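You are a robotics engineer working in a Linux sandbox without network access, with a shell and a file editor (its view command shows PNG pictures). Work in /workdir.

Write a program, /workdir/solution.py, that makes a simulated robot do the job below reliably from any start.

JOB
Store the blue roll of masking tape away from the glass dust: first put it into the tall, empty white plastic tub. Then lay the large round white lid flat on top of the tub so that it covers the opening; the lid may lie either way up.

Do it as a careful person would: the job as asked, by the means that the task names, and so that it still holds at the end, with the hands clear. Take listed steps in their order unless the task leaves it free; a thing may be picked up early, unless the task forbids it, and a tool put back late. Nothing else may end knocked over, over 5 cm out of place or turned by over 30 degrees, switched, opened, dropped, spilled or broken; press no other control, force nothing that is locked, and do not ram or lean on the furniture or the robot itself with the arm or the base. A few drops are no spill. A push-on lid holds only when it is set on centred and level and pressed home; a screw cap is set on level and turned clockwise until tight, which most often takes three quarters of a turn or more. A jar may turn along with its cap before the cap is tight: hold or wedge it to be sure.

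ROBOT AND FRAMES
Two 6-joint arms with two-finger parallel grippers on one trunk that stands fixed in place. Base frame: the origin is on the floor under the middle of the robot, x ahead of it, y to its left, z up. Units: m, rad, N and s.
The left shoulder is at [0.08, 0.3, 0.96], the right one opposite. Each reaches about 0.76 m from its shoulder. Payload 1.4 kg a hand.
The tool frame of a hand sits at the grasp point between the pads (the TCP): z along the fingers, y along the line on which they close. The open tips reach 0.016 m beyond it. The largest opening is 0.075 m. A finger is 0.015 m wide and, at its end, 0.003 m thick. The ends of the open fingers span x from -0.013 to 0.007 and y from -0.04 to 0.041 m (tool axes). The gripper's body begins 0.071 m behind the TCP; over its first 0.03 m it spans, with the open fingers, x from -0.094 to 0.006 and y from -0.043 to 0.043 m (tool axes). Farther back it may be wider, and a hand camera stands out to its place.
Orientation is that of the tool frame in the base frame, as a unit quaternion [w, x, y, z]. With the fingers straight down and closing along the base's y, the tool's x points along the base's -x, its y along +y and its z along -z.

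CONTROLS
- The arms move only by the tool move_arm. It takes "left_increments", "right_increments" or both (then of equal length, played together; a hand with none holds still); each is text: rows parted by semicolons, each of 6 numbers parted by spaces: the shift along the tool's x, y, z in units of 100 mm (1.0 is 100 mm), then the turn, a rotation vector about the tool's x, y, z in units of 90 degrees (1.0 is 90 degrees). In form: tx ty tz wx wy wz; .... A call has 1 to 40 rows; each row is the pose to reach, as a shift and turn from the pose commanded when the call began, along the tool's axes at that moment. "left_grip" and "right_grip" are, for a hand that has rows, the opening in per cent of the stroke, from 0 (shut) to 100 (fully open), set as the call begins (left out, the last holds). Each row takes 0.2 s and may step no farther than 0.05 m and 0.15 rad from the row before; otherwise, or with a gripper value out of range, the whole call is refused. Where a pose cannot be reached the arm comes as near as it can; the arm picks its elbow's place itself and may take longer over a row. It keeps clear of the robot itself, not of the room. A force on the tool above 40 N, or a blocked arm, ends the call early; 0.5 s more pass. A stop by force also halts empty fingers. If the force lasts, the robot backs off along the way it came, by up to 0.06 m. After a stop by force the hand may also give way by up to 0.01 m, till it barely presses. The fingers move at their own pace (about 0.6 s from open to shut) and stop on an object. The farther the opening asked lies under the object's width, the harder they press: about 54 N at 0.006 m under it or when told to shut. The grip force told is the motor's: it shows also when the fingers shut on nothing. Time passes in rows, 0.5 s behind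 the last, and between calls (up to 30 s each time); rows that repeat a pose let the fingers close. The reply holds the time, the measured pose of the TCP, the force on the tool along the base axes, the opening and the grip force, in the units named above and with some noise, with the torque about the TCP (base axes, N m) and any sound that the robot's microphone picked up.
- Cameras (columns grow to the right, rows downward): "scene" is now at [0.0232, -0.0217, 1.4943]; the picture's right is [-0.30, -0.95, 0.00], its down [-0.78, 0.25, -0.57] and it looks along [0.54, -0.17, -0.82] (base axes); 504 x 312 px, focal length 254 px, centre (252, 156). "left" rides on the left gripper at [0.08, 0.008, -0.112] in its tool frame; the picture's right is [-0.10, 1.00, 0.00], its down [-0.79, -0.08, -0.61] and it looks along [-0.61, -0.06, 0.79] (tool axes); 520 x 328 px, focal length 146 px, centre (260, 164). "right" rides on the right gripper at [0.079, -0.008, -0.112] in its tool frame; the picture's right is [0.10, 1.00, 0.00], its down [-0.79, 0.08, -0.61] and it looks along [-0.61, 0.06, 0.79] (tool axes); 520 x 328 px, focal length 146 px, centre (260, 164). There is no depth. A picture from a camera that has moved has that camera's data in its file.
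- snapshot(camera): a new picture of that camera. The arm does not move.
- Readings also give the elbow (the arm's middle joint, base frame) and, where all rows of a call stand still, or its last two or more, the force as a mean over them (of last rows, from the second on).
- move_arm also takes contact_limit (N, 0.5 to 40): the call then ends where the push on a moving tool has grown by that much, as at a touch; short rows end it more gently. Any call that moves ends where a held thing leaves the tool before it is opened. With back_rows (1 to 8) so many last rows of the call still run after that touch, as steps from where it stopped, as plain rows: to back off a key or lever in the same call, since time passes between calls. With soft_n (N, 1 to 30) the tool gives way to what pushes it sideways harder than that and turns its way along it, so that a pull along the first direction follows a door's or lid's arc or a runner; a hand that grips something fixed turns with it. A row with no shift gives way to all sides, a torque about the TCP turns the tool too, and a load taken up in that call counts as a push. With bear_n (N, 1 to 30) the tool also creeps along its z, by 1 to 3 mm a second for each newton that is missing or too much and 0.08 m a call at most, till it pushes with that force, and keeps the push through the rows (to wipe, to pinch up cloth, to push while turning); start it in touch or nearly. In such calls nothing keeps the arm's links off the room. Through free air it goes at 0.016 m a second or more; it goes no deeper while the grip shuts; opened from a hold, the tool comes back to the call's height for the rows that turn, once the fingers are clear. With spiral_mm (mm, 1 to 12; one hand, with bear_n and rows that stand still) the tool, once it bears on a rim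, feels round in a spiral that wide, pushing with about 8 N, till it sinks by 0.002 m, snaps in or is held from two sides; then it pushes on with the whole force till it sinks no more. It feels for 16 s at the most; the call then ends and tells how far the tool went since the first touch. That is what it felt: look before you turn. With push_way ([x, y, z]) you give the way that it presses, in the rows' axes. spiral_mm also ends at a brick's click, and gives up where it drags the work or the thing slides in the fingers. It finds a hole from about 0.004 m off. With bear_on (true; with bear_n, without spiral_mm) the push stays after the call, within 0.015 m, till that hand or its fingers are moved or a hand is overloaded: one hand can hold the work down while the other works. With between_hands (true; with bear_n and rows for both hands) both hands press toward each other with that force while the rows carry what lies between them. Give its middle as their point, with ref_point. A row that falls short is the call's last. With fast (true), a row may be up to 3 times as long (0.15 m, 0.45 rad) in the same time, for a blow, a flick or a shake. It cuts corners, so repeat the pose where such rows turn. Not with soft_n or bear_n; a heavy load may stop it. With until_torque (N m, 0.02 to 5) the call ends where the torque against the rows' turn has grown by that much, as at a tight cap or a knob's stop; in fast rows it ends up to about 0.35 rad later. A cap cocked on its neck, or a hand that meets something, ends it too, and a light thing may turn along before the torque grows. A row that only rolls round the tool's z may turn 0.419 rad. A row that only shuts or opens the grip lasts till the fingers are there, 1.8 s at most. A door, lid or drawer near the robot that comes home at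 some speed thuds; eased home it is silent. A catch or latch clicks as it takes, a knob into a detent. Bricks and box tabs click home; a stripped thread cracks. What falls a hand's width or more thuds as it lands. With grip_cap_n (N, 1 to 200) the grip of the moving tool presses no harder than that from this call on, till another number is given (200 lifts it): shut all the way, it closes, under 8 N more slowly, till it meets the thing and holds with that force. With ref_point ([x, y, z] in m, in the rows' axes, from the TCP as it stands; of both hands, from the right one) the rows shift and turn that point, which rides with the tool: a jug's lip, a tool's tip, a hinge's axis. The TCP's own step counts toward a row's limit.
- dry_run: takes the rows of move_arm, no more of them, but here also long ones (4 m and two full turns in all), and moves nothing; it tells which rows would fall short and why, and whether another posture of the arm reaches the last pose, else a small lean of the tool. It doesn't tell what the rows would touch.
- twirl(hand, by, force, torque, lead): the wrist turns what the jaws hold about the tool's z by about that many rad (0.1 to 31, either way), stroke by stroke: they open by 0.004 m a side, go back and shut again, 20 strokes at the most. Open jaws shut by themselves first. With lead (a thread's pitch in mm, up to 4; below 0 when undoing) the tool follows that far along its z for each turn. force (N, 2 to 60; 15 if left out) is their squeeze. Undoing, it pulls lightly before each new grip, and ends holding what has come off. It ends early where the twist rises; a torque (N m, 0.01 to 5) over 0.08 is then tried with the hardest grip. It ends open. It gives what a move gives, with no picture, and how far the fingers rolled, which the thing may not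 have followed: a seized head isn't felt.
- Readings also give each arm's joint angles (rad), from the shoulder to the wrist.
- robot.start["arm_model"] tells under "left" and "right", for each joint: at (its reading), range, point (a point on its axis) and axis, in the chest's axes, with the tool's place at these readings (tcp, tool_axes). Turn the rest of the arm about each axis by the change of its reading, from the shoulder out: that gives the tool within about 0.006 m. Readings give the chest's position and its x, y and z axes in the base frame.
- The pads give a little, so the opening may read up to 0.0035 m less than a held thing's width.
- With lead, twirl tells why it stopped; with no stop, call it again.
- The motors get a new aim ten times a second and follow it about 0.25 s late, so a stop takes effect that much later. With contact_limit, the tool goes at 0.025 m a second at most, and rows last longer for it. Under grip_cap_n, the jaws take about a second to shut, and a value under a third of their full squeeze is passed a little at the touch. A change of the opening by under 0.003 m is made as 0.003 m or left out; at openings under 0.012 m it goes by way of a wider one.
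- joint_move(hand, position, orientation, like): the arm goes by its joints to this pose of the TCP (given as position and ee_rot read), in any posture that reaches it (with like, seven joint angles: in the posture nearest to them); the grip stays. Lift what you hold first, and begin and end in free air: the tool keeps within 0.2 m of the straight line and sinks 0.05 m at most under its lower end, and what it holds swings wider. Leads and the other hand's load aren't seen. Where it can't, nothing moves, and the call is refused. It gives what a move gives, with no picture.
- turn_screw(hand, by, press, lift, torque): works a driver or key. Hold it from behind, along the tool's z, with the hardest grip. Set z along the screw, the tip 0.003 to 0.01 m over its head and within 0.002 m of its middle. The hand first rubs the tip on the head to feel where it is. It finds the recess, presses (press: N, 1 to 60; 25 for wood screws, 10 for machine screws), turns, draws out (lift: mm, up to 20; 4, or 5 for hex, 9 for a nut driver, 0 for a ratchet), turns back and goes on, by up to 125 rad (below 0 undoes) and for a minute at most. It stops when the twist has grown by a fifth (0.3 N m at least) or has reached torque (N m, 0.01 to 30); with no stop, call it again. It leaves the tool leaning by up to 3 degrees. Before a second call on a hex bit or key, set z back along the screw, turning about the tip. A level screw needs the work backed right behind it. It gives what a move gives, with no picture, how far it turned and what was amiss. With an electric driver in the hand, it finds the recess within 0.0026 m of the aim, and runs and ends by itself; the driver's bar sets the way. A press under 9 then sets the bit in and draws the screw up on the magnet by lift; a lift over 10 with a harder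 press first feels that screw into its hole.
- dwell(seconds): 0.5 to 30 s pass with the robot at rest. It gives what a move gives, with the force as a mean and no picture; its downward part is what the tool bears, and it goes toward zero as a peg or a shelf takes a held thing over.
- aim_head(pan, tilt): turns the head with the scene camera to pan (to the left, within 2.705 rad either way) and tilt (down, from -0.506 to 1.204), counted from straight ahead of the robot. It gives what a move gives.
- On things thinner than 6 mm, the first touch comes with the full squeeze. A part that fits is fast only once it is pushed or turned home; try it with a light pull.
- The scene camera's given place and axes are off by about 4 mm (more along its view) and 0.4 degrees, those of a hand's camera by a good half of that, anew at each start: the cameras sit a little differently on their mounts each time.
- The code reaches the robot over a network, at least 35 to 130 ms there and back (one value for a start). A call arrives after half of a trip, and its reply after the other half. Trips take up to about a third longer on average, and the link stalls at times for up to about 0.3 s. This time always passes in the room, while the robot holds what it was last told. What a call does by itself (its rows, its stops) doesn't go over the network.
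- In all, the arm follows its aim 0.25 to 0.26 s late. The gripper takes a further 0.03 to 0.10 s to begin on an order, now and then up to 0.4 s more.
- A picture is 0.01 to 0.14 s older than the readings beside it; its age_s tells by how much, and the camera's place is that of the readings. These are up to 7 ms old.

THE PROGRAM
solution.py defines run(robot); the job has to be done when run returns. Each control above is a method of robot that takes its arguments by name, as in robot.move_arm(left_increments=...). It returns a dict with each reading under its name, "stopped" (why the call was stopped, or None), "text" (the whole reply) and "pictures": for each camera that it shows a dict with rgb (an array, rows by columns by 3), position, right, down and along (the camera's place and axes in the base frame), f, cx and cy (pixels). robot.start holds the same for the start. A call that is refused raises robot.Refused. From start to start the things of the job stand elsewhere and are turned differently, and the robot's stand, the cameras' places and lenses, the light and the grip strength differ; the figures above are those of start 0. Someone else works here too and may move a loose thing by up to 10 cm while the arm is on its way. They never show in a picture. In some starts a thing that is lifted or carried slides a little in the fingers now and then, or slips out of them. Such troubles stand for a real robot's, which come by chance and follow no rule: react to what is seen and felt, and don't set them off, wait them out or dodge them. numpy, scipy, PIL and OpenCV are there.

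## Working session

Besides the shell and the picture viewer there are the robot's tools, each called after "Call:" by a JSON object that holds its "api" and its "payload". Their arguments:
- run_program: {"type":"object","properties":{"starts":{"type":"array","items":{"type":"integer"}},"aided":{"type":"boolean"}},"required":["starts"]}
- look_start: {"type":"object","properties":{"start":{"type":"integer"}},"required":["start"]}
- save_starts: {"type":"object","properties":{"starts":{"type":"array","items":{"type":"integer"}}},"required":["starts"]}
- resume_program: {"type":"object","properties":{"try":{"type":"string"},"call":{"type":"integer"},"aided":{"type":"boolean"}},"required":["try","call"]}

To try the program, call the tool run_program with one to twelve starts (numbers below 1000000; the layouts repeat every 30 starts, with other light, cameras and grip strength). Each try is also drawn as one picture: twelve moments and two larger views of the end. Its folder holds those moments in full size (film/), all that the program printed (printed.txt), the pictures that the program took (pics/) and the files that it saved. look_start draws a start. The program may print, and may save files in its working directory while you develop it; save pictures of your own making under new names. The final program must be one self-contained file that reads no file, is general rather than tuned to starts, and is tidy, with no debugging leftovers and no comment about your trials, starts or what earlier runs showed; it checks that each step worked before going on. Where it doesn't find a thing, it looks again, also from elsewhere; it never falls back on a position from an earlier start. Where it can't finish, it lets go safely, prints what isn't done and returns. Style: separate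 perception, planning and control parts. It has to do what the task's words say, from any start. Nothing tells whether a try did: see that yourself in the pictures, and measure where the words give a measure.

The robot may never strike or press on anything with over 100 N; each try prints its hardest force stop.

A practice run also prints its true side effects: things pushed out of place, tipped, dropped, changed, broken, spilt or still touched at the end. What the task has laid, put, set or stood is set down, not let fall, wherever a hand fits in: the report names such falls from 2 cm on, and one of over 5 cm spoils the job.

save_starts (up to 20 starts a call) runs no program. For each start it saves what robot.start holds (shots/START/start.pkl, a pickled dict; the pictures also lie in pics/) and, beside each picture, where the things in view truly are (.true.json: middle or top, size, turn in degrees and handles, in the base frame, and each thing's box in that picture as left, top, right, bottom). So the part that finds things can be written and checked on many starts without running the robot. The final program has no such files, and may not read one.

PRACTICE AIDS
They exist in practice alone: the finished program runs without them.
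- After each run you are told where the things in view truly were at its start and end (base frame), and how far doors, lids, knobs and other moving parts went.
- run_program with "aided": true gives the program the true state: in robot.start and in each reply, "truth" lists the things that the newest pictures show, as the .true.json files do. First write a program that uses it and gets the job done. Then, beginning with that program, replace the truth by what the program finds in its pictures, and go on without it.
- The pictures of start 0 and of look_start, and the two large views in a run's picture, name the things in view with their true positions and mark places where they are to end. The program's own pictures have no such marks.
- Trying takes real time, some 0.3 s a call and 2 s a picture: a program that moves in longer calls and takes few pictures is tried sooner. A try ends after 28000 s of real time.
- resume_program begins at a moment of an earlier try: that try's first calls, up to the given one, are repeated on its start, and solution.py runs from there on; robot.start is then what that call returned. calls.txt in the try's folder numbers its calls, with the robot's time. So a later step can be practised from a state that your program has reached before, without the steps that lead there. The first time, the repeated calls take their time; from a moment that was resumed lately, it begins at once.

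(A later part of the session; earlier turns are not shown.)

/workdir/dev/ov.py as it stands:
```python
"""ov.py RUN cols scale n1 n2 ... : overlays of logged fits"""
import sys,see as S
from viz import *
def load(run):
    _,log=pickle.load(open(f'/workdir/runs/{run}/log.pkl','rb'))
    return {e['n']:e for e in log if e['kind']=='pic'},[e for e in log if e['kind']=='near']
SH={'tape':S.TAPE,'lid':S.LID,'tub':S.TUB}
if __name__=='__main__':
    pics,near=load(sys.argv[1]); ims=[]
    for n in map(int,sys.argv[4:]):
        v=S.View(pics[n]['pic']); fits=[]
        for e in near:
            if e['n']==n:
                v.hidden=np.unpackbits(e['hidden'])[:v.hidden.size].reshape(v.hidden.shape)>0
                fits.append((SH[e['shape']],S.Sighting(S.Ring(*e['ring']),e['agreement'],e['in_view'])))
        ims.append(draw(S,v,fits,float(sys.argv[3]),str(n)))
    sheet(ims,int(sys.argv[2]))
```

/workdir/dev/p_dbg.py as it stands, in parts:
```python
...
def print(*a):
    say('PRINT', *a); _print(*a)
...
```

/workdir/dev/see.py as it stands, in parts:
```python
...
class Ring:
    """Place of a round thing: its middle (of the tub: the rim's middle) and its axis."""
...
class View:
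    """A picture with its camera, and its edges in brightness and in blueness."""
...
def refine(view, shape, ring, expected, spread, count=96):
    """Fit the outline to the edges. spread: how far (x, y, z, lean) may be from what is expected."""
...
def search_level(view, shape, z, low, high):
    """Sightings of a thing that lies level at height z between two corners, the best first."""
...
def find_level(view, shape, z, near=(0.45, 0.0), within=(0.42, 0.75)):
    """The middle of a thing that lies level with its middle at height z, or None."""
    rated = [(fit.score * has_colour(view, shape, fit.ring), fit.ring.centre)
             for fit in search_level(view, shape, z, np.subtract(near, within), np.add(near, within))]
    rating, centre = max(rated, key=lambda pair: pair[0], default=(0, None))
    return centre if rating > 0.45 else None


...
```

```bash
cd /workdir/dev && cat p_plan.py
```

```text
# ---------------------------------------------------------------------------- planning

STROKE = 0.075          # largest opening of a gripper
RELEASE = 0.014         # the fingers open by this much to let go
CLUTTER_Z = 0.81        # ways through the air keep above the small things on the bench
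YAWS = np.radians(np.arange(0, 360, 10))
UNFIT = 50.0            # cost from which on a posture is of no use


def box(xs, ys, zs):
    return np.array([[x, y, z] for x in xs for y in ys for z in zs])


def gripper_parts(width):
    """Corners of the convex parts of a gripper in its tool frame: fingers, slide and motor."""
    finger = np.vstack([box((-0.008, 0.007), (0, 0.003), [0.016]),
                        box((-0.094, 0.012), (0, 0.028), [-0.05])]) + [0, width / 2, 0]
    return [finger, finger * [1, -1, 1],
            box((-0.094, 0.008), (-0.044, 0.044), (-0.08, -0.055)),
            box((-0.073, -0.015), (-0.025, 0.025), (-0.15, -0.08))]


PLATE = box(np.linspace(-0.1, PLATE_X, 12), np.linspace(-PLATE_Y, PLATE_Y, 35), (PLATE_Z - 0.03, PLATE_Z))
CAMERA_PARTS = [box((-0.015, 0.071), (-0.012, 0.012), (-0.131, -0.111)),
                box((0.071, 0.103), (-0.022, 0.022), (-0.137, -0.105))]


def hand_points(width, spacing=0.012):
    """Points all over a hand, in its tool frame."""
    shares = np.linspace(0, 1, 10)[:, None, None, None]
    points = np.vstack([(part + shares * (part[:, None] - part)).reshape(-1, 3)
                        for part in gripper_parts(width) + CAMERA_PARTS])
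    return points[np.unique(np.round(points / spacing), axis=0, return_index=True)[1]]


@dataclass
class Hold:
    """How a hand holds a thing, in its tool frame."""
    shape: Shape
    ring: Ring
    way_out: np.ndarray     # the open hand draws back this way
    thickness: float        # of what the fingers close on
    opening: float          # of the open hand
    cost: float = 0.0

    def points(self):
        return np.vstack([self.ring.circle(self.shape.radius, side * self.shape.height / 2)
                          for side in (-1, 1)])

    def poses(self, centre, yaws):
        """Tool poses that have the thing level at this centre, turned by these angles."""
        R = turn(np.multiply.outer(yaws, UP)) @ turn_onto(FINGERS_DOWN @ self.ring.axis, UP) @ FINGERS_DOWN
        return Pose(centre - R @ self.ring.centre, R)

    def nearest_pose(self, centre, near):
        """Of those poses the one whose orientation is nearest to the given pose's."""
        R = turn_onto(near.R @ self.ring.axis, UP) @ near.R
        return Pose(centre - R @ self.ring.centre, R)


def wall_holds(shape):
    """Holds from above on the wall of a thing: on either side, with the fingers more or less aslant."""
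    wall, opening, tip_height = {"tape": (TAPE_R - TAPE_HOLE_R, 0.045, 0.005),
                                 "lid": (LID_WALL, 0.028, 0.0045)}[shape.name]
    holds = []
    for slant in np.radians(np.arange(10, 46, 5)):
        axis = np.array([-np.sin(slant), 0, -np.cos(slant)])
        above_middle = tip_height - shape.height / 2 - axis @ [0.007, 0, 0.016]
        for side in (-1, 1):
            centre = np.array([0, side * (shape.radius - wall / 2), 0]) - above_middle * axis
            holds.append(Hold(shape, Ring(centre, axis), axis, wall, opening, 6 * (slant - 0.4) ** 2))
    return holds


def face_hold(arm):
    """A hold across the faces of the tape, from which it can hang down into the tub."""
    return Hold(TAPE, Ring(np.array([-0.012, 0, 0.043]), np.array([0.0, arm.outward, 0])), -UP, TAPE_H, 0.056)


class Arm:
    """Kinematics of one arm. Postures are stacked: one row of six joint angles each."""
    JOINTS = [0, 1, 3, 4, 5, 6]
    EASY = np.array([0.0, 0.5, 1.6, 0.5, np.pi / 2, 0.0])
    LEAST_BEND = 0.5        # a straighter elbow follows its aim badly
    LINK_RADIUS = 0.05
    WRIST = np.array([[-0.044, 0, -0.168]])     # in the tool frame

    def __init__(self, start, side):
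        model = {key: np.array(value) for key, value in start["arm_model"][side].items()}
        origin, chest = np.array(start["chest position"]), np.array(start["chest axes"])
        self.outward = 1 if side == "left" else -1
        self.rest = model["at"][self.JOINTS]
        self.points = origin + model["point"][self.JOINTS] @ chest
        self.axes = unit(model["axis"][self.JOINTS] @ chest)
        self.tool = Pose(origin + model["tcp"] @ chest,
                         Rotation.from_matrix((model["tool_axes"] @ chest).T).as_matrix())
        self.low, self.high = (model["range"][self.JOINTS] + [0.06, -0.06]).T
        self.low[2] = self.LEAST_BEND

    def chain(self, postures):
        """Tool poses, and for each joint a point on its axis and the axis."""
        R, shift = np.tile(np.eye(3), (len(postures), 1, 1)), np.zeros((len(postures), 3))
        points, axes = [], []
        for point, axis, angles in zip(self.points, self.axes, (postures - self.rest).T):
            points.append(R @ point + shift)
            axes.append(R @ axis)
            R = R @ turn(np.outer(angles, axis))
            shift = points[-1] - R @ point
        return Pose(R @ self.tool.p + shift, R @ self.tool.R), np.stack(points, 1), np.stack(axes, 1)

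    def pose(self, posture):
        return self.chain(posture[None])[0][0]

    def solve(self, goals, seed=None, lever=0.1):
        """Postures nearest to the goal poses, and by how far they miss (turns count by the lever)."""
        if seed is None:
            seed = np.tile(self.EASY, (len(goals.p), 1))
            seed[:, 0] = np.arctan2(*(goals.p - self.points[0]).T[1::-1])
        postures = np.clip(np.broadcast_to(seed, (len(goals.p), 6)), self.low, self.high)
        for _ in range(30):
            poses, points, axes = self.chain(postures)
            error = np.hstack([goals.p - poses.p, lever * turn_vector(goals.R @ np.swapaxes(poses.R, 1, 2))])
            rates = np.concatenate([np.cross(axes, poses.p[:, None] - points), lever * axes], axis=2)
            pull = (rates @ error[..., None])[..., 0]
            rates[((postures <= self.low) & (pull < 0)) | ((postures >= self.high) & (pull > 0))] = 0
            step = np.linalg.solve(rates @ np.swapaxes(rates, 1, 2) + 1e-4 * np.eye(6),
                                   rates @ error[..., None])[..., 0]
            largest = np.abs(step).max(axis=1, keepdims=True)
            postures = np.clip(postures + step / np.maximum(1, largest / 0.4), self.low, self.high)
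            if largest.max() < 1e-4:
                break
        return postures, np.linalg.norm(error, axis=1)

    def near(self, goal, seed=None):
        """The posture for one pose; where it must, it gives up some of the pose's turn."""
        return self.solve(goal[None], self.solve(goal[None], seed)[0], lever=0.03)[0][0]

    def strain(self, postures):
        """A cost that grows towards the ends of the joints' ranges and with a bent wrist."""
        room = np.minimum(postures - self.low, self.high - postures)
        return (10 * short_of(0.4, room) ** 2).sum(1) + (postures[:, 4] - self.EASY[4]) ** 2 \
            + 0.1 * postures[:, 5] ** 2

    def body(self, postures, tool_points, skew=np.eye(3)):
        """Points of the hand and along forearm and wrist, and the radius round each."""
        poses, joints, _ = self.chain(postures)
        shares = np.linspace(0, 1, 8)[:, None]
        links = np.hstack([joints[:, 2:3] + shares * (joints[:, 3:4] - joints[:, 2:3]), poses.place(self.WRIST)])
        radii = np.r_[np.zeros(len(tool_points)), np.full(links.shape[1], self.LINK_RADIUS)]
        return np.hstack([poses.turned(skew).place(tool_points), links]), radii

    def link_parts(self, posture):
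        """Points round the forearm and round the wrist."""
        poses, (joints,), _ = self.chain(posture[None])
        ball = self.LINK_RADIUS * unit(box(*[(-1, 0, 1)] * 3))
        ends = joints[2], joints[3], poses[0].place(self.WRIST)
        return [np.vstack([first + ball, second + ball]) for first, second in zip(ends, ends[1:])]

    def drawn_in(self, aside=1.2):
        """A posture high up near the shoulder; turned aside, it leaves the bench in full view."""
        swing = turn(aside * self.outward * UP)
        place = at_height(self.points[0], 1.07) + swing @ [0.25, 0, 0]
        return self.near(Pose(place, swing @ turn([0, -0.44, 0]) @ FINGERS_DOWN))


def corner_distance(beside, above):
    return np.where((beside > 0) & (above > 0), np.hypot(beside, above), np.maximum(beside, above))


def beside_plate(points):
    return corner_distance(points[..., 0] - PLATE_X, np.abs(points[..., 1]) - PLATE_Y)


def free_room(points, tub):
    """Distance of points from the tub and from the robot's own plate."""
    return np.minimum(corner_distance(flat_distance(points, tub) - LID_R, points[..., 2] - tub[2]),
                      corner_distance(beside_plate(points), points[..., 2] - PLATE_Z))


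def room_in_tub(points, tub):
    depth = tub[2] - points[..., 2]
    wall = TUB_R - TUB_WALL - (TUB_R - TUB_FOOT_R) * np.clip(depth / TUB_H, 0, 1)
    return corner_distance(wall - flat_distance(points, tub), -depth)


def stance_costs(arm, holds, centre, tub, rises):
    """For each hold and yaw: the cost of being at the thing and higher up, and the first posture."""
    poses = [hold.poses(centre, YAWS) for hold in holds]
    poses = Pose(np.vstack([pose.p for pose in poses]), np.vstack([pose.R for pose in poses]))
    hand = hand_points(holds[0].opening, 0.03)
    cost, stances = np.repeat([hold.cost for hold in holds], len(YAWS)), []
    for rise in rises:
        postures, misses = arm.solve(poses.shifted(rise * UP), stances[-1] if stances else None)
        points, radii = arm.body(postures, hand)
        room = (free_room(points, tub) - radii).min(1)
        cost = cost + (arm.strain(postures) + 4000 * short_of(0.05, room) ** 2) / len(rises) \
            + UNFIT * ((misses > 0.002) | (room < 0.015))
        stances.append(postures)
    return cost.reshape(len(holds), -1), stances[0].reshape(len(holds), -1, 6)


def densify(arm, corners, step=0.03, swing=0.1):
    """Postures along straight lines between the corners, near enough to each other for one row each."""
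    path = [corners[0]]
    for corner in corners[1:]:
        line = np.linspace(path[-1], corner, 9)
        poses = arm.chain(line)[0]
        shifts = np.linalg.norm(np.diff(poses.p, axis=0), axis=1)
        turns = np.linalg.norm(turn_vector(np.swapaxes(poses.R[:-1], 1, 2) @ poses.R[1:]), axis=1)
        count = int(np.ceil(8 * max(shifts.max() / step, turns.max() / swing, 0.01)))
        path.extend(np.linspace(path[-1], corner, count + 1)[1:])


def way_through_air(arm, start, goal, tool_points, tub):
    """Corners of a short way between two postures that keeps clear of the tub and the bench."""
    def raised(posture, height, aside):
        pose = arm.pose(posture)
        place = at_height(pose.p, max(height, pose.p[2])) + aside * unit(at_height(pose.p - tub, 0))
        return arm.near(Pose(place, pose.R), posture)

    def cost(corners):
        points, radii = arm.body(densify(arm, corners), tool_points)
        room = (np.minimum(free_room(points, tub), points[..., 2] - CLUTTER_Z) - radii).min(1)
        touching = room.min() < min(0.01, room[0] - 0.005, room[-1] - 0.005)
        return 0.05 * len(room) + 1000 * (short_of(0.045, room) ** 2).sum() + UNFIT * touching

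    ways = [[start, goal]]
    for height in (0.92, 1.06, 1.12, 1.2):
        for aside in (0.0, 0.06):
            first, last = raised(start, height, aside), raised(goal, height, aside)
            ways += [[start, first, goal], [start, last, goal], [start, first, last, goal]]
    costs = [cost(way) for way in ways]
    if min(costs) >= UNFIT:
        raise Setback("there is no free way past the tub")
    return ways[int(np.argmin(costs))][1:]


def way_down(arm, posture, hold, middle, room_of, skew=np.eye(3), margin=0.01):
    """Postures that lower a held thing towards middle, as far as the hand keeps its margin.

    Also gives the height of the thing's lowest point at each of them."""
    load = hold.points()
    tool_points = np.vstack([load, hand_points(hold.thickness + RELEASE)])

    def survey(candidate):
        points, radii = arm.body(candidate[None], tool_points, skew)
        thing = points[0, :len(load)]
        return room_of(points[0]) - radii, thing.mean(0), thing[:, 2].min()

    def faults(candidate, previous, height):
        room, centre, _ = survey(candidate)
        return np.r_[short_of(2 * margin, room), 10 * (centre[2] - height),
                     0.15 * (centre - middle)[:2], 0.02 * (candidate - previous)]

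    path, heights = [np.clip(posture, arm.low + 1e-3, arm.high - 1e-3)], [survey(posture)[2]]
    for step in (0.012, 0.004):
        while heights[-1] > middle[2] + 0.003:
            height = survey(path[-1])[1][2] - min(step, heights[-1] - middle[2])
            found = least_squares(faults, path[-1], bounds=(arm.low, arm.high), args=(path[-1], height),
                                  max_nfev=12).x
            room, centre, lowest = survey(found)
            if room.min() < margin or centre[2] > height + step / 3:
                break
            path.append(found)
            heights.append(lowest)
    return np.array(path), np.array(heights)


def over_tub(arm, hold, tub):
    """A posture that has the held tape above the tub, with the rim in the hand camera's view."""
    bearing = np.arctan2(*(tub - arm.points[0])[1::-1])
    roll = -np.pi / 2 * np.round(hold.ring.axis[1])
    R = turn(bearing * UP) @ turn([0, -0.75, 0]) @ turn(roll * UP) @ FINGERS_DOWN
    lowest = ((hold.points() - hold.ring.centre) @ R[2]).min()
    return arm.near(Pose(tub + (0.05 - lowest) * UP - R @ hold.ring.centre, R))


def way_onto_support(arm, hold, support, tub):
    """Postures that set a held thing down on the level place whose middle is support."""
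    (costs,), (postures,) = stance_costs(arm, [hold], at_height(support, max(support[2] + 0.06, 0.9)), tub, [0.0])
    return way_down(arm, postures[costs.argmin()], hold, support, lambda points: points[:, 2] - support[2] + 0.012)[0]


def way_into_tub(arm, posture, hold, tub, skew=np.eye(3)):
    floor = tub - (TUB_H - TUB_WALL) * UP
    return way_down(arm, posture, hold, floor, lambda points: room_in_tub(points, tub), skew)


@dataclass
class Pick:
    """A way for one arm to take a thing from where it lies."""
    side: str
    hold: Hold
    pose: Pose
    cost: float


@dataclass
class Plan:
    """Who picks a thing up, and who brings it to the tub in which hold."""
    pick: Pick
    carrier: str
    hold: Hold
    cost: float


def faces_other_arm(side, hold):
    """Whether a thing held by its wall sticks out of the hand towards the other arm."""
    return (hold.ring.centre[1] < 0) == (side == "left")


def picks(arms, shape, centre, tub, busy):
    """For each arm and hold the best way to take a thing. busy(places) tells where the bench isn't bare."""
    holds, found = wall_holds(shape), []
    for side, arm in arms.items():
        on_tub = centre[2] > tub[2]
        costs, _ = stance_costs(arm, holds, centre, tub, (0.03, 0.06) if on_tub else (0.0, 0.1))
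        for hold, cost in zip(holds, costs):
            poses = hold.poses(centre, YAWS)
            if not on_tub:
                outward = unit(at_height(poses.p - centre, 0))
                cost = cost + 2 * busy(at_height(centre, BENCH_Z) + (shape.radius + 0.025) * outward)
                cost += 1000 * short_of(0.06, beside_plate(poses.place(CAMERA_PARTS[1])).min(1)) ** 2
            if cost.min() < UNFIT:
                found.append(Pick(side, hold, poses[cost.argmin()], cost.min()))
    return found


def cheapest(options, what):
    best = min(options, key=lambda option: option.cost, default=None)
    if best is None or best.cost >= UNFIT:
        raise Setback(f"no arm reaches {what}")
    return best


def plan_tape(arms, tape, tub, busy):
    """The plan that lets the tape go lowest in the tub."""
    options, plans = picks(arms, TAPE, tape, tub, busy), []
    for side, arm in arms.items():
        own = [pick for pick in options if pick.side == side]
        passed = [pick for pick in options if pick.side != side and faces_other_arm(pick.side, pick.hold)]
        for choice in filter(None, (own, passed)):
            pick = cheapest(choice, "the tape")
            hold = pick.hold if choice is own else face_hold(arm)
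            lowest = way_into_tub(arm, over_tub(arm, hold, tub), hold, tub)[1][-1]
            cost = pick.cost + 100 * (lowest - BENCH_Z) + UNFIT * (lowest > tub[2] - 0.03)
            plans.append(Plan(pick, side, hold, cost))
    return cheapest(plans, "both the tape and the tub")


def seat_costs(arm, holds, tub):
    return stance_costs(arm, holds, tub + LID_H / 2 * UP, tub, (0.06, 0.03))


def lookout(above_seat, hold):
    """The pose beside the tub from which the hand's camera sees the rim past the held lid."""
    aside = unit(at_height(above_seat.R @ hold.ring.centre, 0))
    back = unit(at_height(above_seat.R[:, 0], 0))
    return above_seat.shifted(0.15 * aside + 0.045 * back)


def plan_lid(arms, lid, tub, busy):
    """The easiest plan for the lid; it changes hands only where one arm can't do it all."""
    options, holds, plans = picks(arms, LID, lid, tub, busy), wall_holds(LID), []
    for side, arm in arms.items():
        for hold, cost in zip(holds, seat_costs(arm, holds, tub)[0].min(1)):
            for pick in options:
                if pick.side == side and np.allclose(pick.hold.ring.centre, hold.ring.centre):
                    detour = (pick.pose.R @ hold.ring.centre) @ (tub - lid) > 0
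                    plans.append(Plan(pick, side, hold, pick.cost + cost + detour))
                elif pick.side != side and faces_other_arm(pick.side, pick.hold) and faces_other_arm(side, hold):
                    plans.append(Plan(pick, side, hold, pick.cost + cost + 15))
    return cheapest(plans, "both the lid and the tub")


def meeting(giver, given, taker, taken, origin, tub):
    """Postures in which two arms both hold a thing, over the bench near where it lay."""
    giver_hand, taker_hand = hand_points(given.thickness + RELEASE), hand_points(taken.opening)
    pairs = []
    for height, share, inward in product((0.9, 0.98, 1.08), (0, 0.2, 0.4), (-0.06, 0, 0.06, 0.12)):
        place = at_height(origin + share * (tub - origin), 0)
        centre = at_height(place - inward * unit(place), height)
        (give,), (give_postures,) = stance_costs(giver, [given], centre, tub, (0.0, 0.05))
        (take,), (take_postures,) = stance_costs(taker, [taken], centre, tub, (0.0, 0.07))
        sides = [unit(at_height(hold.poses(centre, YAWS).p - centre, 0)) for hold in (given, taken)]
        costs = give[:, None] + take + 2 * (1 + sides[0] @ sides[1].T) + share + 100 * inward ** 2 + 4 * height
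        pairs += [(costs[i, k], give_postures[i], take_postures[k]) for i, k in np.argwhere(costs < UNFIT)]
    best, least = None, UNFIT
    for cost, give, take in sorted(pairs, key=lambda pair: pair[0])[:300]:
        if cost < least:
            (first,), first_radii = giver.body(give[None], giver_hand)
            (second,), second_radii = taker.body(take[None], taker_hand)
            distances, nearest = cKDTree(first).query(second)
            room = (distances - first_radii[nearest] - second_radii).min()
            cost += 1e4 * short_of(0.04, room) ** 2 + UNFIT * (room < 0.015)
            if cost < least:
                best, least = (give, take), cost
    if best is None:
        raise Setback("the hands can't meet")
    return best
```

```bash
cd /workdir/dev && cat p_ctl.py p_dbg.py build.sh res.py t12.py; ls; ls ../runs; ls ../shots | head -50
```

```text
# ----------------------------------------------------------------------------- control

class Rig:
    """The robot: its newest readings, its hands and its cameras."""

    def __init__(self, robot):
        self.robot = robot
        self.readings = robot.start
        self.head = None
        self.newest = None      # picture of the head camera, while nothing has moved since
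        self.hands = {side: Hand(self, side) for side in ("left", "right")}
        self.arms = {side: hand.arm for side, hand in self.hands.items()}

    def move(self, **order):
        self.newest = None
        try:
            self.readings = self.robot.move_arm(**order)
        except self.robot.Refused as refusal:
            raise Setback(f"a move was refused ({refusal})") from None
        return self.readings["stopped"]

    def check_grips(self):
        for hand in self.hands.values():
            if hand.hold and not hand.grips(hand.hold):
                lost, hand.hold = hand.hold, None
                raise Setback(f"the {lost.shape.name} left the {hand.side} hand")

    def view(self, camera):
        """A new picture, without the parts that the robot itself covers."""
        view = View(self.robot.snapshot(camera=camera)["pictures"][camera])
        view.hide(PLATE)
        for hand in self.hands.values():
            for part in gripper_parts(hand.width) + ([] if hand.side == camera else CAMERA_PARTS):
                view.hide(hand.pose.place(part))
            if camera == "scene":
                for part in hand.arm.link_parts(hand.posture):
                    view.hide(part)
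        return view

    def head_view(self, pan, tilt):
        if self.head != (pan, tilt):
            self.readings = self.robot.aim_head(pan=pan, tilt=tilt)
            self.head, self.newest = (pan, tilt), None
        self.newest = self.newest or self.view("scene")
        return self.newest


class Hand:
    """One arm with its gripper. It remembers what it holds and its way back into free air."""
    PLAY = np.radians([0.2, 0.62, 0.55, 0.35, 0.25, 0.3])    # friction keeps the joints this far behind
    MOST_ROWS = 40

    def __init__(self, rig, side):
        self.rig, self.side = rig, side
        self.arm = Arm(rig.robot.start, side)
        self.lead = np.zeros(6)     # of the joints' aims over their readings
        self.hold = None
        self.way_back = []

    @property
    def posture(self):
        return np.array(self.rig.readings[self.side + "_joint angles"])[Arm.JOINTS]

    @property
    def pose(self):
        return self.arm.pose(self.posture)

    @property
    def width(self):
        return self.rig.readings[self.side + "_width"]

    def grips(self, hold):
        return max(0.001, hold.thickness - 0.006) < self.width < hold.thickness + 0.005

    def set_opening(self, width):
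        """Open to this width, or shut on what is there with 0."""
        self.rig.move(**{self.side + "_increments": "0 0 0 0 0 0; 0 0 0 0 0 0",
                         self.side + "_grip": float(np.clip(100 * width / STROKE, 0, 100))})

    def follow(self, corners, step=0.03):
        """Move through these postures, aiming each joint ahead by its play."""
        path = densify(self.arm, [self.posture, *corners], step)
        path = np.vstack([path[1:], path[-1]])
        for part in np.array_split(path, 1 + (len(path) - 1) // self.MOST_ROWS):
            aims = [self.posture + self.lead]
            for before, after in zip([self.posture, *part], part):
                self.lead = np.clip(self.lead + 5 * (after - before), -self.PLAY, self.PLAY)
                aims.append(after + self.lead)
            poses = self.arm.chain(np.array(aims))[0]
            rows = np.hstack([(poses.p[1:] - poses.p[0]) @ poses.R[0] / 0.1,
                              turn_vector(poses.R[0].T @ poses.R[1:]) / (np.pi / 2)])
            stopped = self.rig.move(**{self.side + "_increments": "; ".join(
                " ".join(f"{value:.5f}" for value in row) for row in rows)})
            self.lead = np.clip(aims[-1] - self.posture, -self.PLAY, self.PLAY) * (not stopped)
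            self.rig.check_grips()
            if stopped:
                raise Setback(f"the {self.side} arm was stopped ({stopped})")
            if np.linalg.norm(self.pose.p - self.arm.pose(part[-1]).p) > 0.025:
                raise Setback(f"the {self.side} arm fell short of its aim")

    def line_to(self, goal):
        """Postures along the straight line to a pose nearby; where they must, they give up some of its turn."""
        here = self.pose
        shares = np.linspace(0, 1, 2 + int(np.linalg.norm(goal.p - here.p) / 0.025))[1:, None]
        line = Pose(here.p + shares * (goal.p - here.p), turn(shares * turn_vector(goal.R @ here.R.T)) @ here.R)
        postures, misses = self.arm.solve(line, self.posture, lever=0.03)
        if misses.max() > 0.008:
            raise Setback(f"the {self.side} arm can't reach its aim")
        return postures

    def slide_to(self, goal, step=0.015):
        self.follow(self.line_to(goal), step)

    def travel(self, posture, tub):
        """Go to a posture far off, clear of the tub and the bench."""
        points = hand_points(self.width, 0.03)
        if self.hold:
            points = np.vstack([points, self.hold.points()])
        self.follow(way_through_air(self.arm, self.posture, posture, points, tub))

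    def mark_way_out(self, shift):
        """Note the straight way out by this shift, for draw_back."""
        self.way_back = list(self.line_to(self.pose.shifted(shift)))

    def draw_back(self):
        way, self.way_back = self.way_back, []
        if way:
            self.follow(way, 0.02)

    def rise(self):
        """From an unknown place near or in the tub: go up first, then tilt the hand out over the rim."""
        start = self.pose
        self.set_opening(0.03)
        if start.p[2] < RIM_Z + 0.04:
            steps = [start.shifted([-0.012, 0, 0.04]), start.shifted([-0.02, 0, 0.08]),
                     start.shifted([-0.03, 0, 0.17]).turned(turn([0, -0.3, 0]))]
            self.follow([self.arm.near(step, self.posture) for step in steps], 0.02)


# ---- development hooks
import pickle, time
np.set_printoptions(precision=1, suppress=True, linewidth=200)
LOG = []; LINES = []; TRUTH = {}; STATE = {}
NAMES = {'tape': 'masking tape', 'lid': 'kiln wash tub lid', 'tub': 'kiln wash tub'}
def say(*a):
    LINES.append('%5.1f ' % STATE['rig'].readings['t'] + ' '.join(str(x) for x in a))
def note_truth(r):
    for t in r.get('truth') or []:
        for k, n in NAMES.items():
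            if t['name'] == n: TRUTH[k] = np.array(t['centre']) + ([0, 0, .125] if k == 'tub' else 0)
_init = Rig.__init__
def init(self, robot):
    _init(self, robot); STATE['rig'] = self; STATE['n'] = 0; STATE['arm_model'] = {k: robot.start[k] for k in ('arm_model', 'chest position', 'chest axes')}
    snap = robot.snapshot
    class Proxy:
        def __getattr__(s, k): return getattr(robot, k)
        def snapshot(s, camera):
            r = snap(camera=camera); note_truth(r); STATE['n'] += 1
            LOG.append(dict(kind='pic', n=STATE['n'], camera=camera, pic=r['pictures'][camera], truth=r.get('truth'), readings={k: v for k, v in self.readings.items() if k not in ('pictures', 'arm_model')}))
            return r
    self.robot = Proxy()
Rig.__init__ = init
_move = Rig.move
def move(self, **o):
    s = _move(self, **o); r = self.readings
    if 'heard' in r['text']: say('HEARD', [l for l in r['text'].split('\n') if 'heard' in l])
    if s: say('STOP', s)
    for h in ('left', 'right'):
        if h + '_grip' in o: say('grip', h, round(o[h + '_grip']), 'w', r[h + '_width'], 'F', r[h + '_ft_force'])
    return s
Rig.move = move
_follow = Hand.follow
def follow(self, corners, step=0.03):
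    try: _follow(self, corners, step)
    finally:
        g = self.arm.pose(corners[-1]); p = self.pose
        say('move', self.side, 'to', g.p * 1000, 'err', (p.p - g.p) * 1000, np.degrees(self.posture - corners[-1]), 'w', self.width, 'F', self.rig.readings[self.side + '_ft_force'])
Hand.follow = follow
_near = search_near
def search_near(view, shape, expected, pivot, shift, swing, *a, **k):
    f = _near(view, shape, expected, pivot, shift, swing, *a, **k)
    LOG.append(dict(kind='near', n=STATE['n'], shape=shape.name, hidden=np.packbits(view.hidden), expected=(expected.centre, expected.axis), pivot=pivot, shift=shift, swing=swing, ring=(f.ring.centre, f.ring.axis), agreement=f.agreement, in_view=f.in_view))
    say('  pic', STATE['n'], 'near', shape.name, 'score %.2f agr %.2f view %.2f' % (f.score, f.agreement, f.in_view), 'd', (f.ring.centre - expected.centre) * 1000, 'dlean %.1f' % np.degrees(np.arccos(min(1, f.ring.axis @ expected.axis))))
    return f
_level = find_level
def find_level(view, shape, z, *a, **k):
    r = _level(view, shape, z, *a, **k)
    say('  pic', STATE['n'], 'level', shape.name, round(z,4), None if r is None else r * 1000, '' if r is None or shape.name not in TRUTH else 'err %s' % ((r - TRUTH[shape.name]) * 1000))
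    return r
_sight = Job.sight
def sight(self, hand, view, shape, *a, **k):
    c, skew = _sight(self, hand, view, shape, *a, **k)
    say('  sight', shape.name, c * 1000, 'skew', np.degrees(turn_vector(skew)), 'err %s' % ((c - TRUTH[shape.name]) * 1000) if shape.name in TRUTH else '')
    return c, skew
Job.sight = sight
_check = Job.check_hold
def check_hold(self, hand):
    v = _check(self, hand); say('  hold', hand.hold.shape.name, hand.hold.ring.centre * 1000, hand.hold.ring.axis * 100, 'truth %s' % (TRUTH[hand.hold.shape.name] * 1000) if hand.hold.shape.name in TRUTH else ''); return v
Job.check_hold = check_hold
_pick = Job.pick_up
def pick_up(self, plan, **k):
    say('PLAN', plan.pick.hold.shape.name, plan.pick.side, plan.pick.hold.ring.centre * 1000, 'slant %.0f' % np.degrees(np.arcsin(-plan.pick.hold.ring.axis[0])), 'at', plan.pick.pose.p*1000, 'carrier', plan.carrier, plan.hold.ring.axis, 'cost %.1f %.1f' % (plan.pick.cost, plan.cost)); return _pick(self, plan, **k)
Job.pick_up = pick_up
_off = Job.lid_offset
def lid_offset(self):
    o = _off(self); say('  OFFSET', None if o is None else o * 1000, 'true', (TRUTH['lid'] - TRUTH['tub'] * [1, 1, 0]) * 1000 if 'lid' in TRUTH else ''); return o
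Job.lid_offset = lid_offset
_body = find_tub_body
def find_tub_body(view, near):
    b = _body(view, near); say('  body', None if b is None else (b - near) * 1000); return b
_blue = blue_share
def blue_share(*a):
    b = _blue(*a); say('  blue %.3f' % b); return b
blue_share = blue_share
_print = print
def print(*a):
    say('PRINT', *a); _print(*a)
_run = run
def run(robot):
    try: _run(robot)
    finally:
        open('trace.txt', 'w').write('\n'.join(LINES) + '\n'); pickle.dump((STATE['arm_model'], LOG), open('log.pkl', 'wb'))
#!/bin/sh
cd /workdir/dev
cat p_head.py p_see.py p_plan.py p_ctl.py p_job.py > see.py
if [ "$1" = final ]; then cp see.py ../solution.py; else cat see.py p_dbg.py > ../solution.py; fi
python3 -m py_compile ../solution.py && wc -l see.py
"""res.py RUNPREFIX [pattern]: short digest of traces"""
import sys,glob,re
pat=re.compile(sys.argv[2] if len(sys.argv)>2 else 'PLAN|PRINT|STOP|HEARD|sight|level|blue')
for d in sorted(glob.glob(f'/workdir/runs/{sys.argv[1]}*')):
    print('==',d.split('/')[-1])
    for l in open(d+'/trace.txt'):
        if pat.search(l): print(re.sub(r'\s+',' ',l.strip())[:170])
import see as S,glob
from ov import *
np.set_printoptions(precision=1,suppress=True,linewidth=200)
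ims=[]
for run in sorted(glob.glob('/workdir/runs/010*')):
    pics,near=load(run.split('/')[-1]); sc=[p for p in pics.values() if p['camera']=='scene']; out=run[-8:]
    for p in (sc[0],sc[-1]):
        v=S.View(p['pic']); c=true_centre(p['truth'],'tub'); f=S.search_level(v,S.TUB_BODY,.99,c-.11,c+.11)
        o=[g for g in f if np.linalg.norm(g.ring.centre-f[0].ring.centre)>.01]
        out+=' | %.2f (%.2f) %s'%(f[0].score,o[0].score if o else 0,(f[0].ring.centre-c)[:2]*1000)
    ims.append(draw(S,v,[(S.TUB_BODY,f[0])],1)); print(out)
sheet(ims,3)
build.sh
ctl0.py
ctl1.py
e1.py
e2.py
e3.py
e4.py
e5.py
kin.py
mont.py
ov.py
p_ctl.py
p_dbg.py
p_head.py
p_job.py
p_plan.py
p_see.py
refit.py
res.py
see.py
t1.py
t10.py
t11.py
t12.py
t2.py
t3.py
t4.py
t5.py
t6.py
t7.py
t8.py
t9.py
viz.py
003_start4
004_start11
005_start11
006_start4
007_start14
007_start26
007_start5
007_start8
008_start0
009_start0
009_start14
009_start2
010_start0
010_start19
010_start2
010_start21
010_start3
010_start7
0
1
10
11
12
13
14
15
16
17
18
19
2
20
21
22
23
24
25
26
27
28
29
3
4
5
6
7
8
9
```

```bash
cd /workdir/dev && cat ov.py && cat > t13.py <<'E'
import see as S,glob,sys
from ov import *
np.set_printoptions(precision=1,suppress=True,linewidth=200)
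for run in sorted(glob.glob('/workdir/runs/0*')):
    try: pics,near=load(run.split('/')[-1])
    except Exception as e: continue
    sc=[p for p in pics.values() if p['camera']=='scene']; out=run.split('/')[-1].ljust(12)
    for p in (sc[0],sc[-1]):
        v=S.View(p['pic']); 
        if p is sc[0]: c=S.find_level(v,S.TUB,.99)
        if c is None: continue
        f=S.search_level(v,S.TUB_BODY,.99,c-.11,c+.11)
        l=S.refine(v,S.TUB_BODY,S.Ring(c,S.UP),S.Ring(c,S.UP),(0.05,0.05,1e-4,1e-3))
        o=[g for g in f if np.linalg.norm(g.ring.centre-f[0].ring.centre)>.01]
        out+=' | %.2f (%.2f) %s local %.2f %s'%(f[0].score,o[0].score if o else 0,(f[0].ring.centre-c)[:2]*1000,l.score,(l.ring.centre-c)[:2]*1000)
    print(out)
E
python3 t13.py
```

```text
"""ov.py RUN cols scale n1 n2 ... : overlays of logged fits"""
import sys,see as S
from viz import *
def load(run):
    _,log=pickle.load(open(f'/workdir/runs/{run}/log.pkl','rb'))
    return {e['n']:e for e in log if e['kind']=='pic'},[e for e in log if e['kind']=='near']
SH={'tape':S.TAPE,'lid':S.LID,'tub':S.TUB}
if __name__=='__main__':
    pics,near=load(sys.argv[1]); ims=[]
    for n in map(int,sys.argv[4:]):
        v=S.View(pics[n]['pic']); fits=[]
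        for e in near:
            if e['n']==n:
                v.hidden=np.unpackbits(e['hidden'])[:v.hidden.size].reshape(v.hidden.shape)>0
                fits.append((SH[e['shape']],S.Sighting(S.Ring(*e['ring']),e['agreement'],e['in_view'])))
        ims.append(draw(S,v,fits,float(sys.argv[3]),str(n)))
    sheet(ims,int(sys.argv[2]))
008_start0   | 0.87 (0.70) [ 1.7 -3.1] local 0.87 [ 1.7 -3.1] | 0.86 (0.68) [ 2.6 -3.3] local 0.86 [ 2.6 -3.3]
009_start0   | 0.87 (0.72) [ 1.7 -3.1] local 0.87 [ 1.7 -3.1] | 0.86 (0.64) [ 2.7 -3.2] local 0.86 [ 2.7 -3.2]
009_start14  | 0.90 (0.67) [-1.1  0.6] local 0.90 [-1.1  0.6] | 0.88 (0.67) [-1.1  0.6] local 0.88 [-1.1  0.6]
009_start2   | 0.78 (0.73) [ 2.8 -0.9] local 0.79 [ 2.9 -1. ] | 0.79 (0.64) [ 3.1 -1.1] local 0.79 [ 3.1 -1.1]
010_start0   | 0.86 (0.75) [ 1.4 -2.7] local 0.86 [ 1.4 -2.7] | 0.81 (0.69) [ 2.4 -2.7] local 0.81 [ 2.4 -2.7]
010_start19  | 0.81 (0.73) [ 3.  -0.9] local 0.81 [ 3.  -0.9] | 0.81 (0.68) [ 3.8 -0.7] local 0.81 [ 3.8 -0.7]
010_start2   | 0.81 (0.73) [ 3.  -1.1] local 0.79 [ 3.  -1.1] | 0.81 (0.68) [ 3.  -0.7] local 0.81 [ 3.  -0.7]
010_start21  | 0.87 (0.74) [4.8 0.8] local 0.87 [4.8 0.8] | 0.87 (0.71) [4.8 0.9] local 0.87 [4.8 0.9]
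010_start3   | 0.81 (0.76) [ 0.5 -0.6] local 0.81 [ 0.5 -0.6] | 0.82 (0.74) [ 0.2 -0.5] local 0.82 [ 0.2 -0.5]
010_start7   | 0.89 (0.71) [ 2.6 -1.5] local 0.89 [ 2.6 -1.5] | 0.89 (0.81) [ 3.7 -1.8] local 0.89 [ 3.7 -1.8]
```

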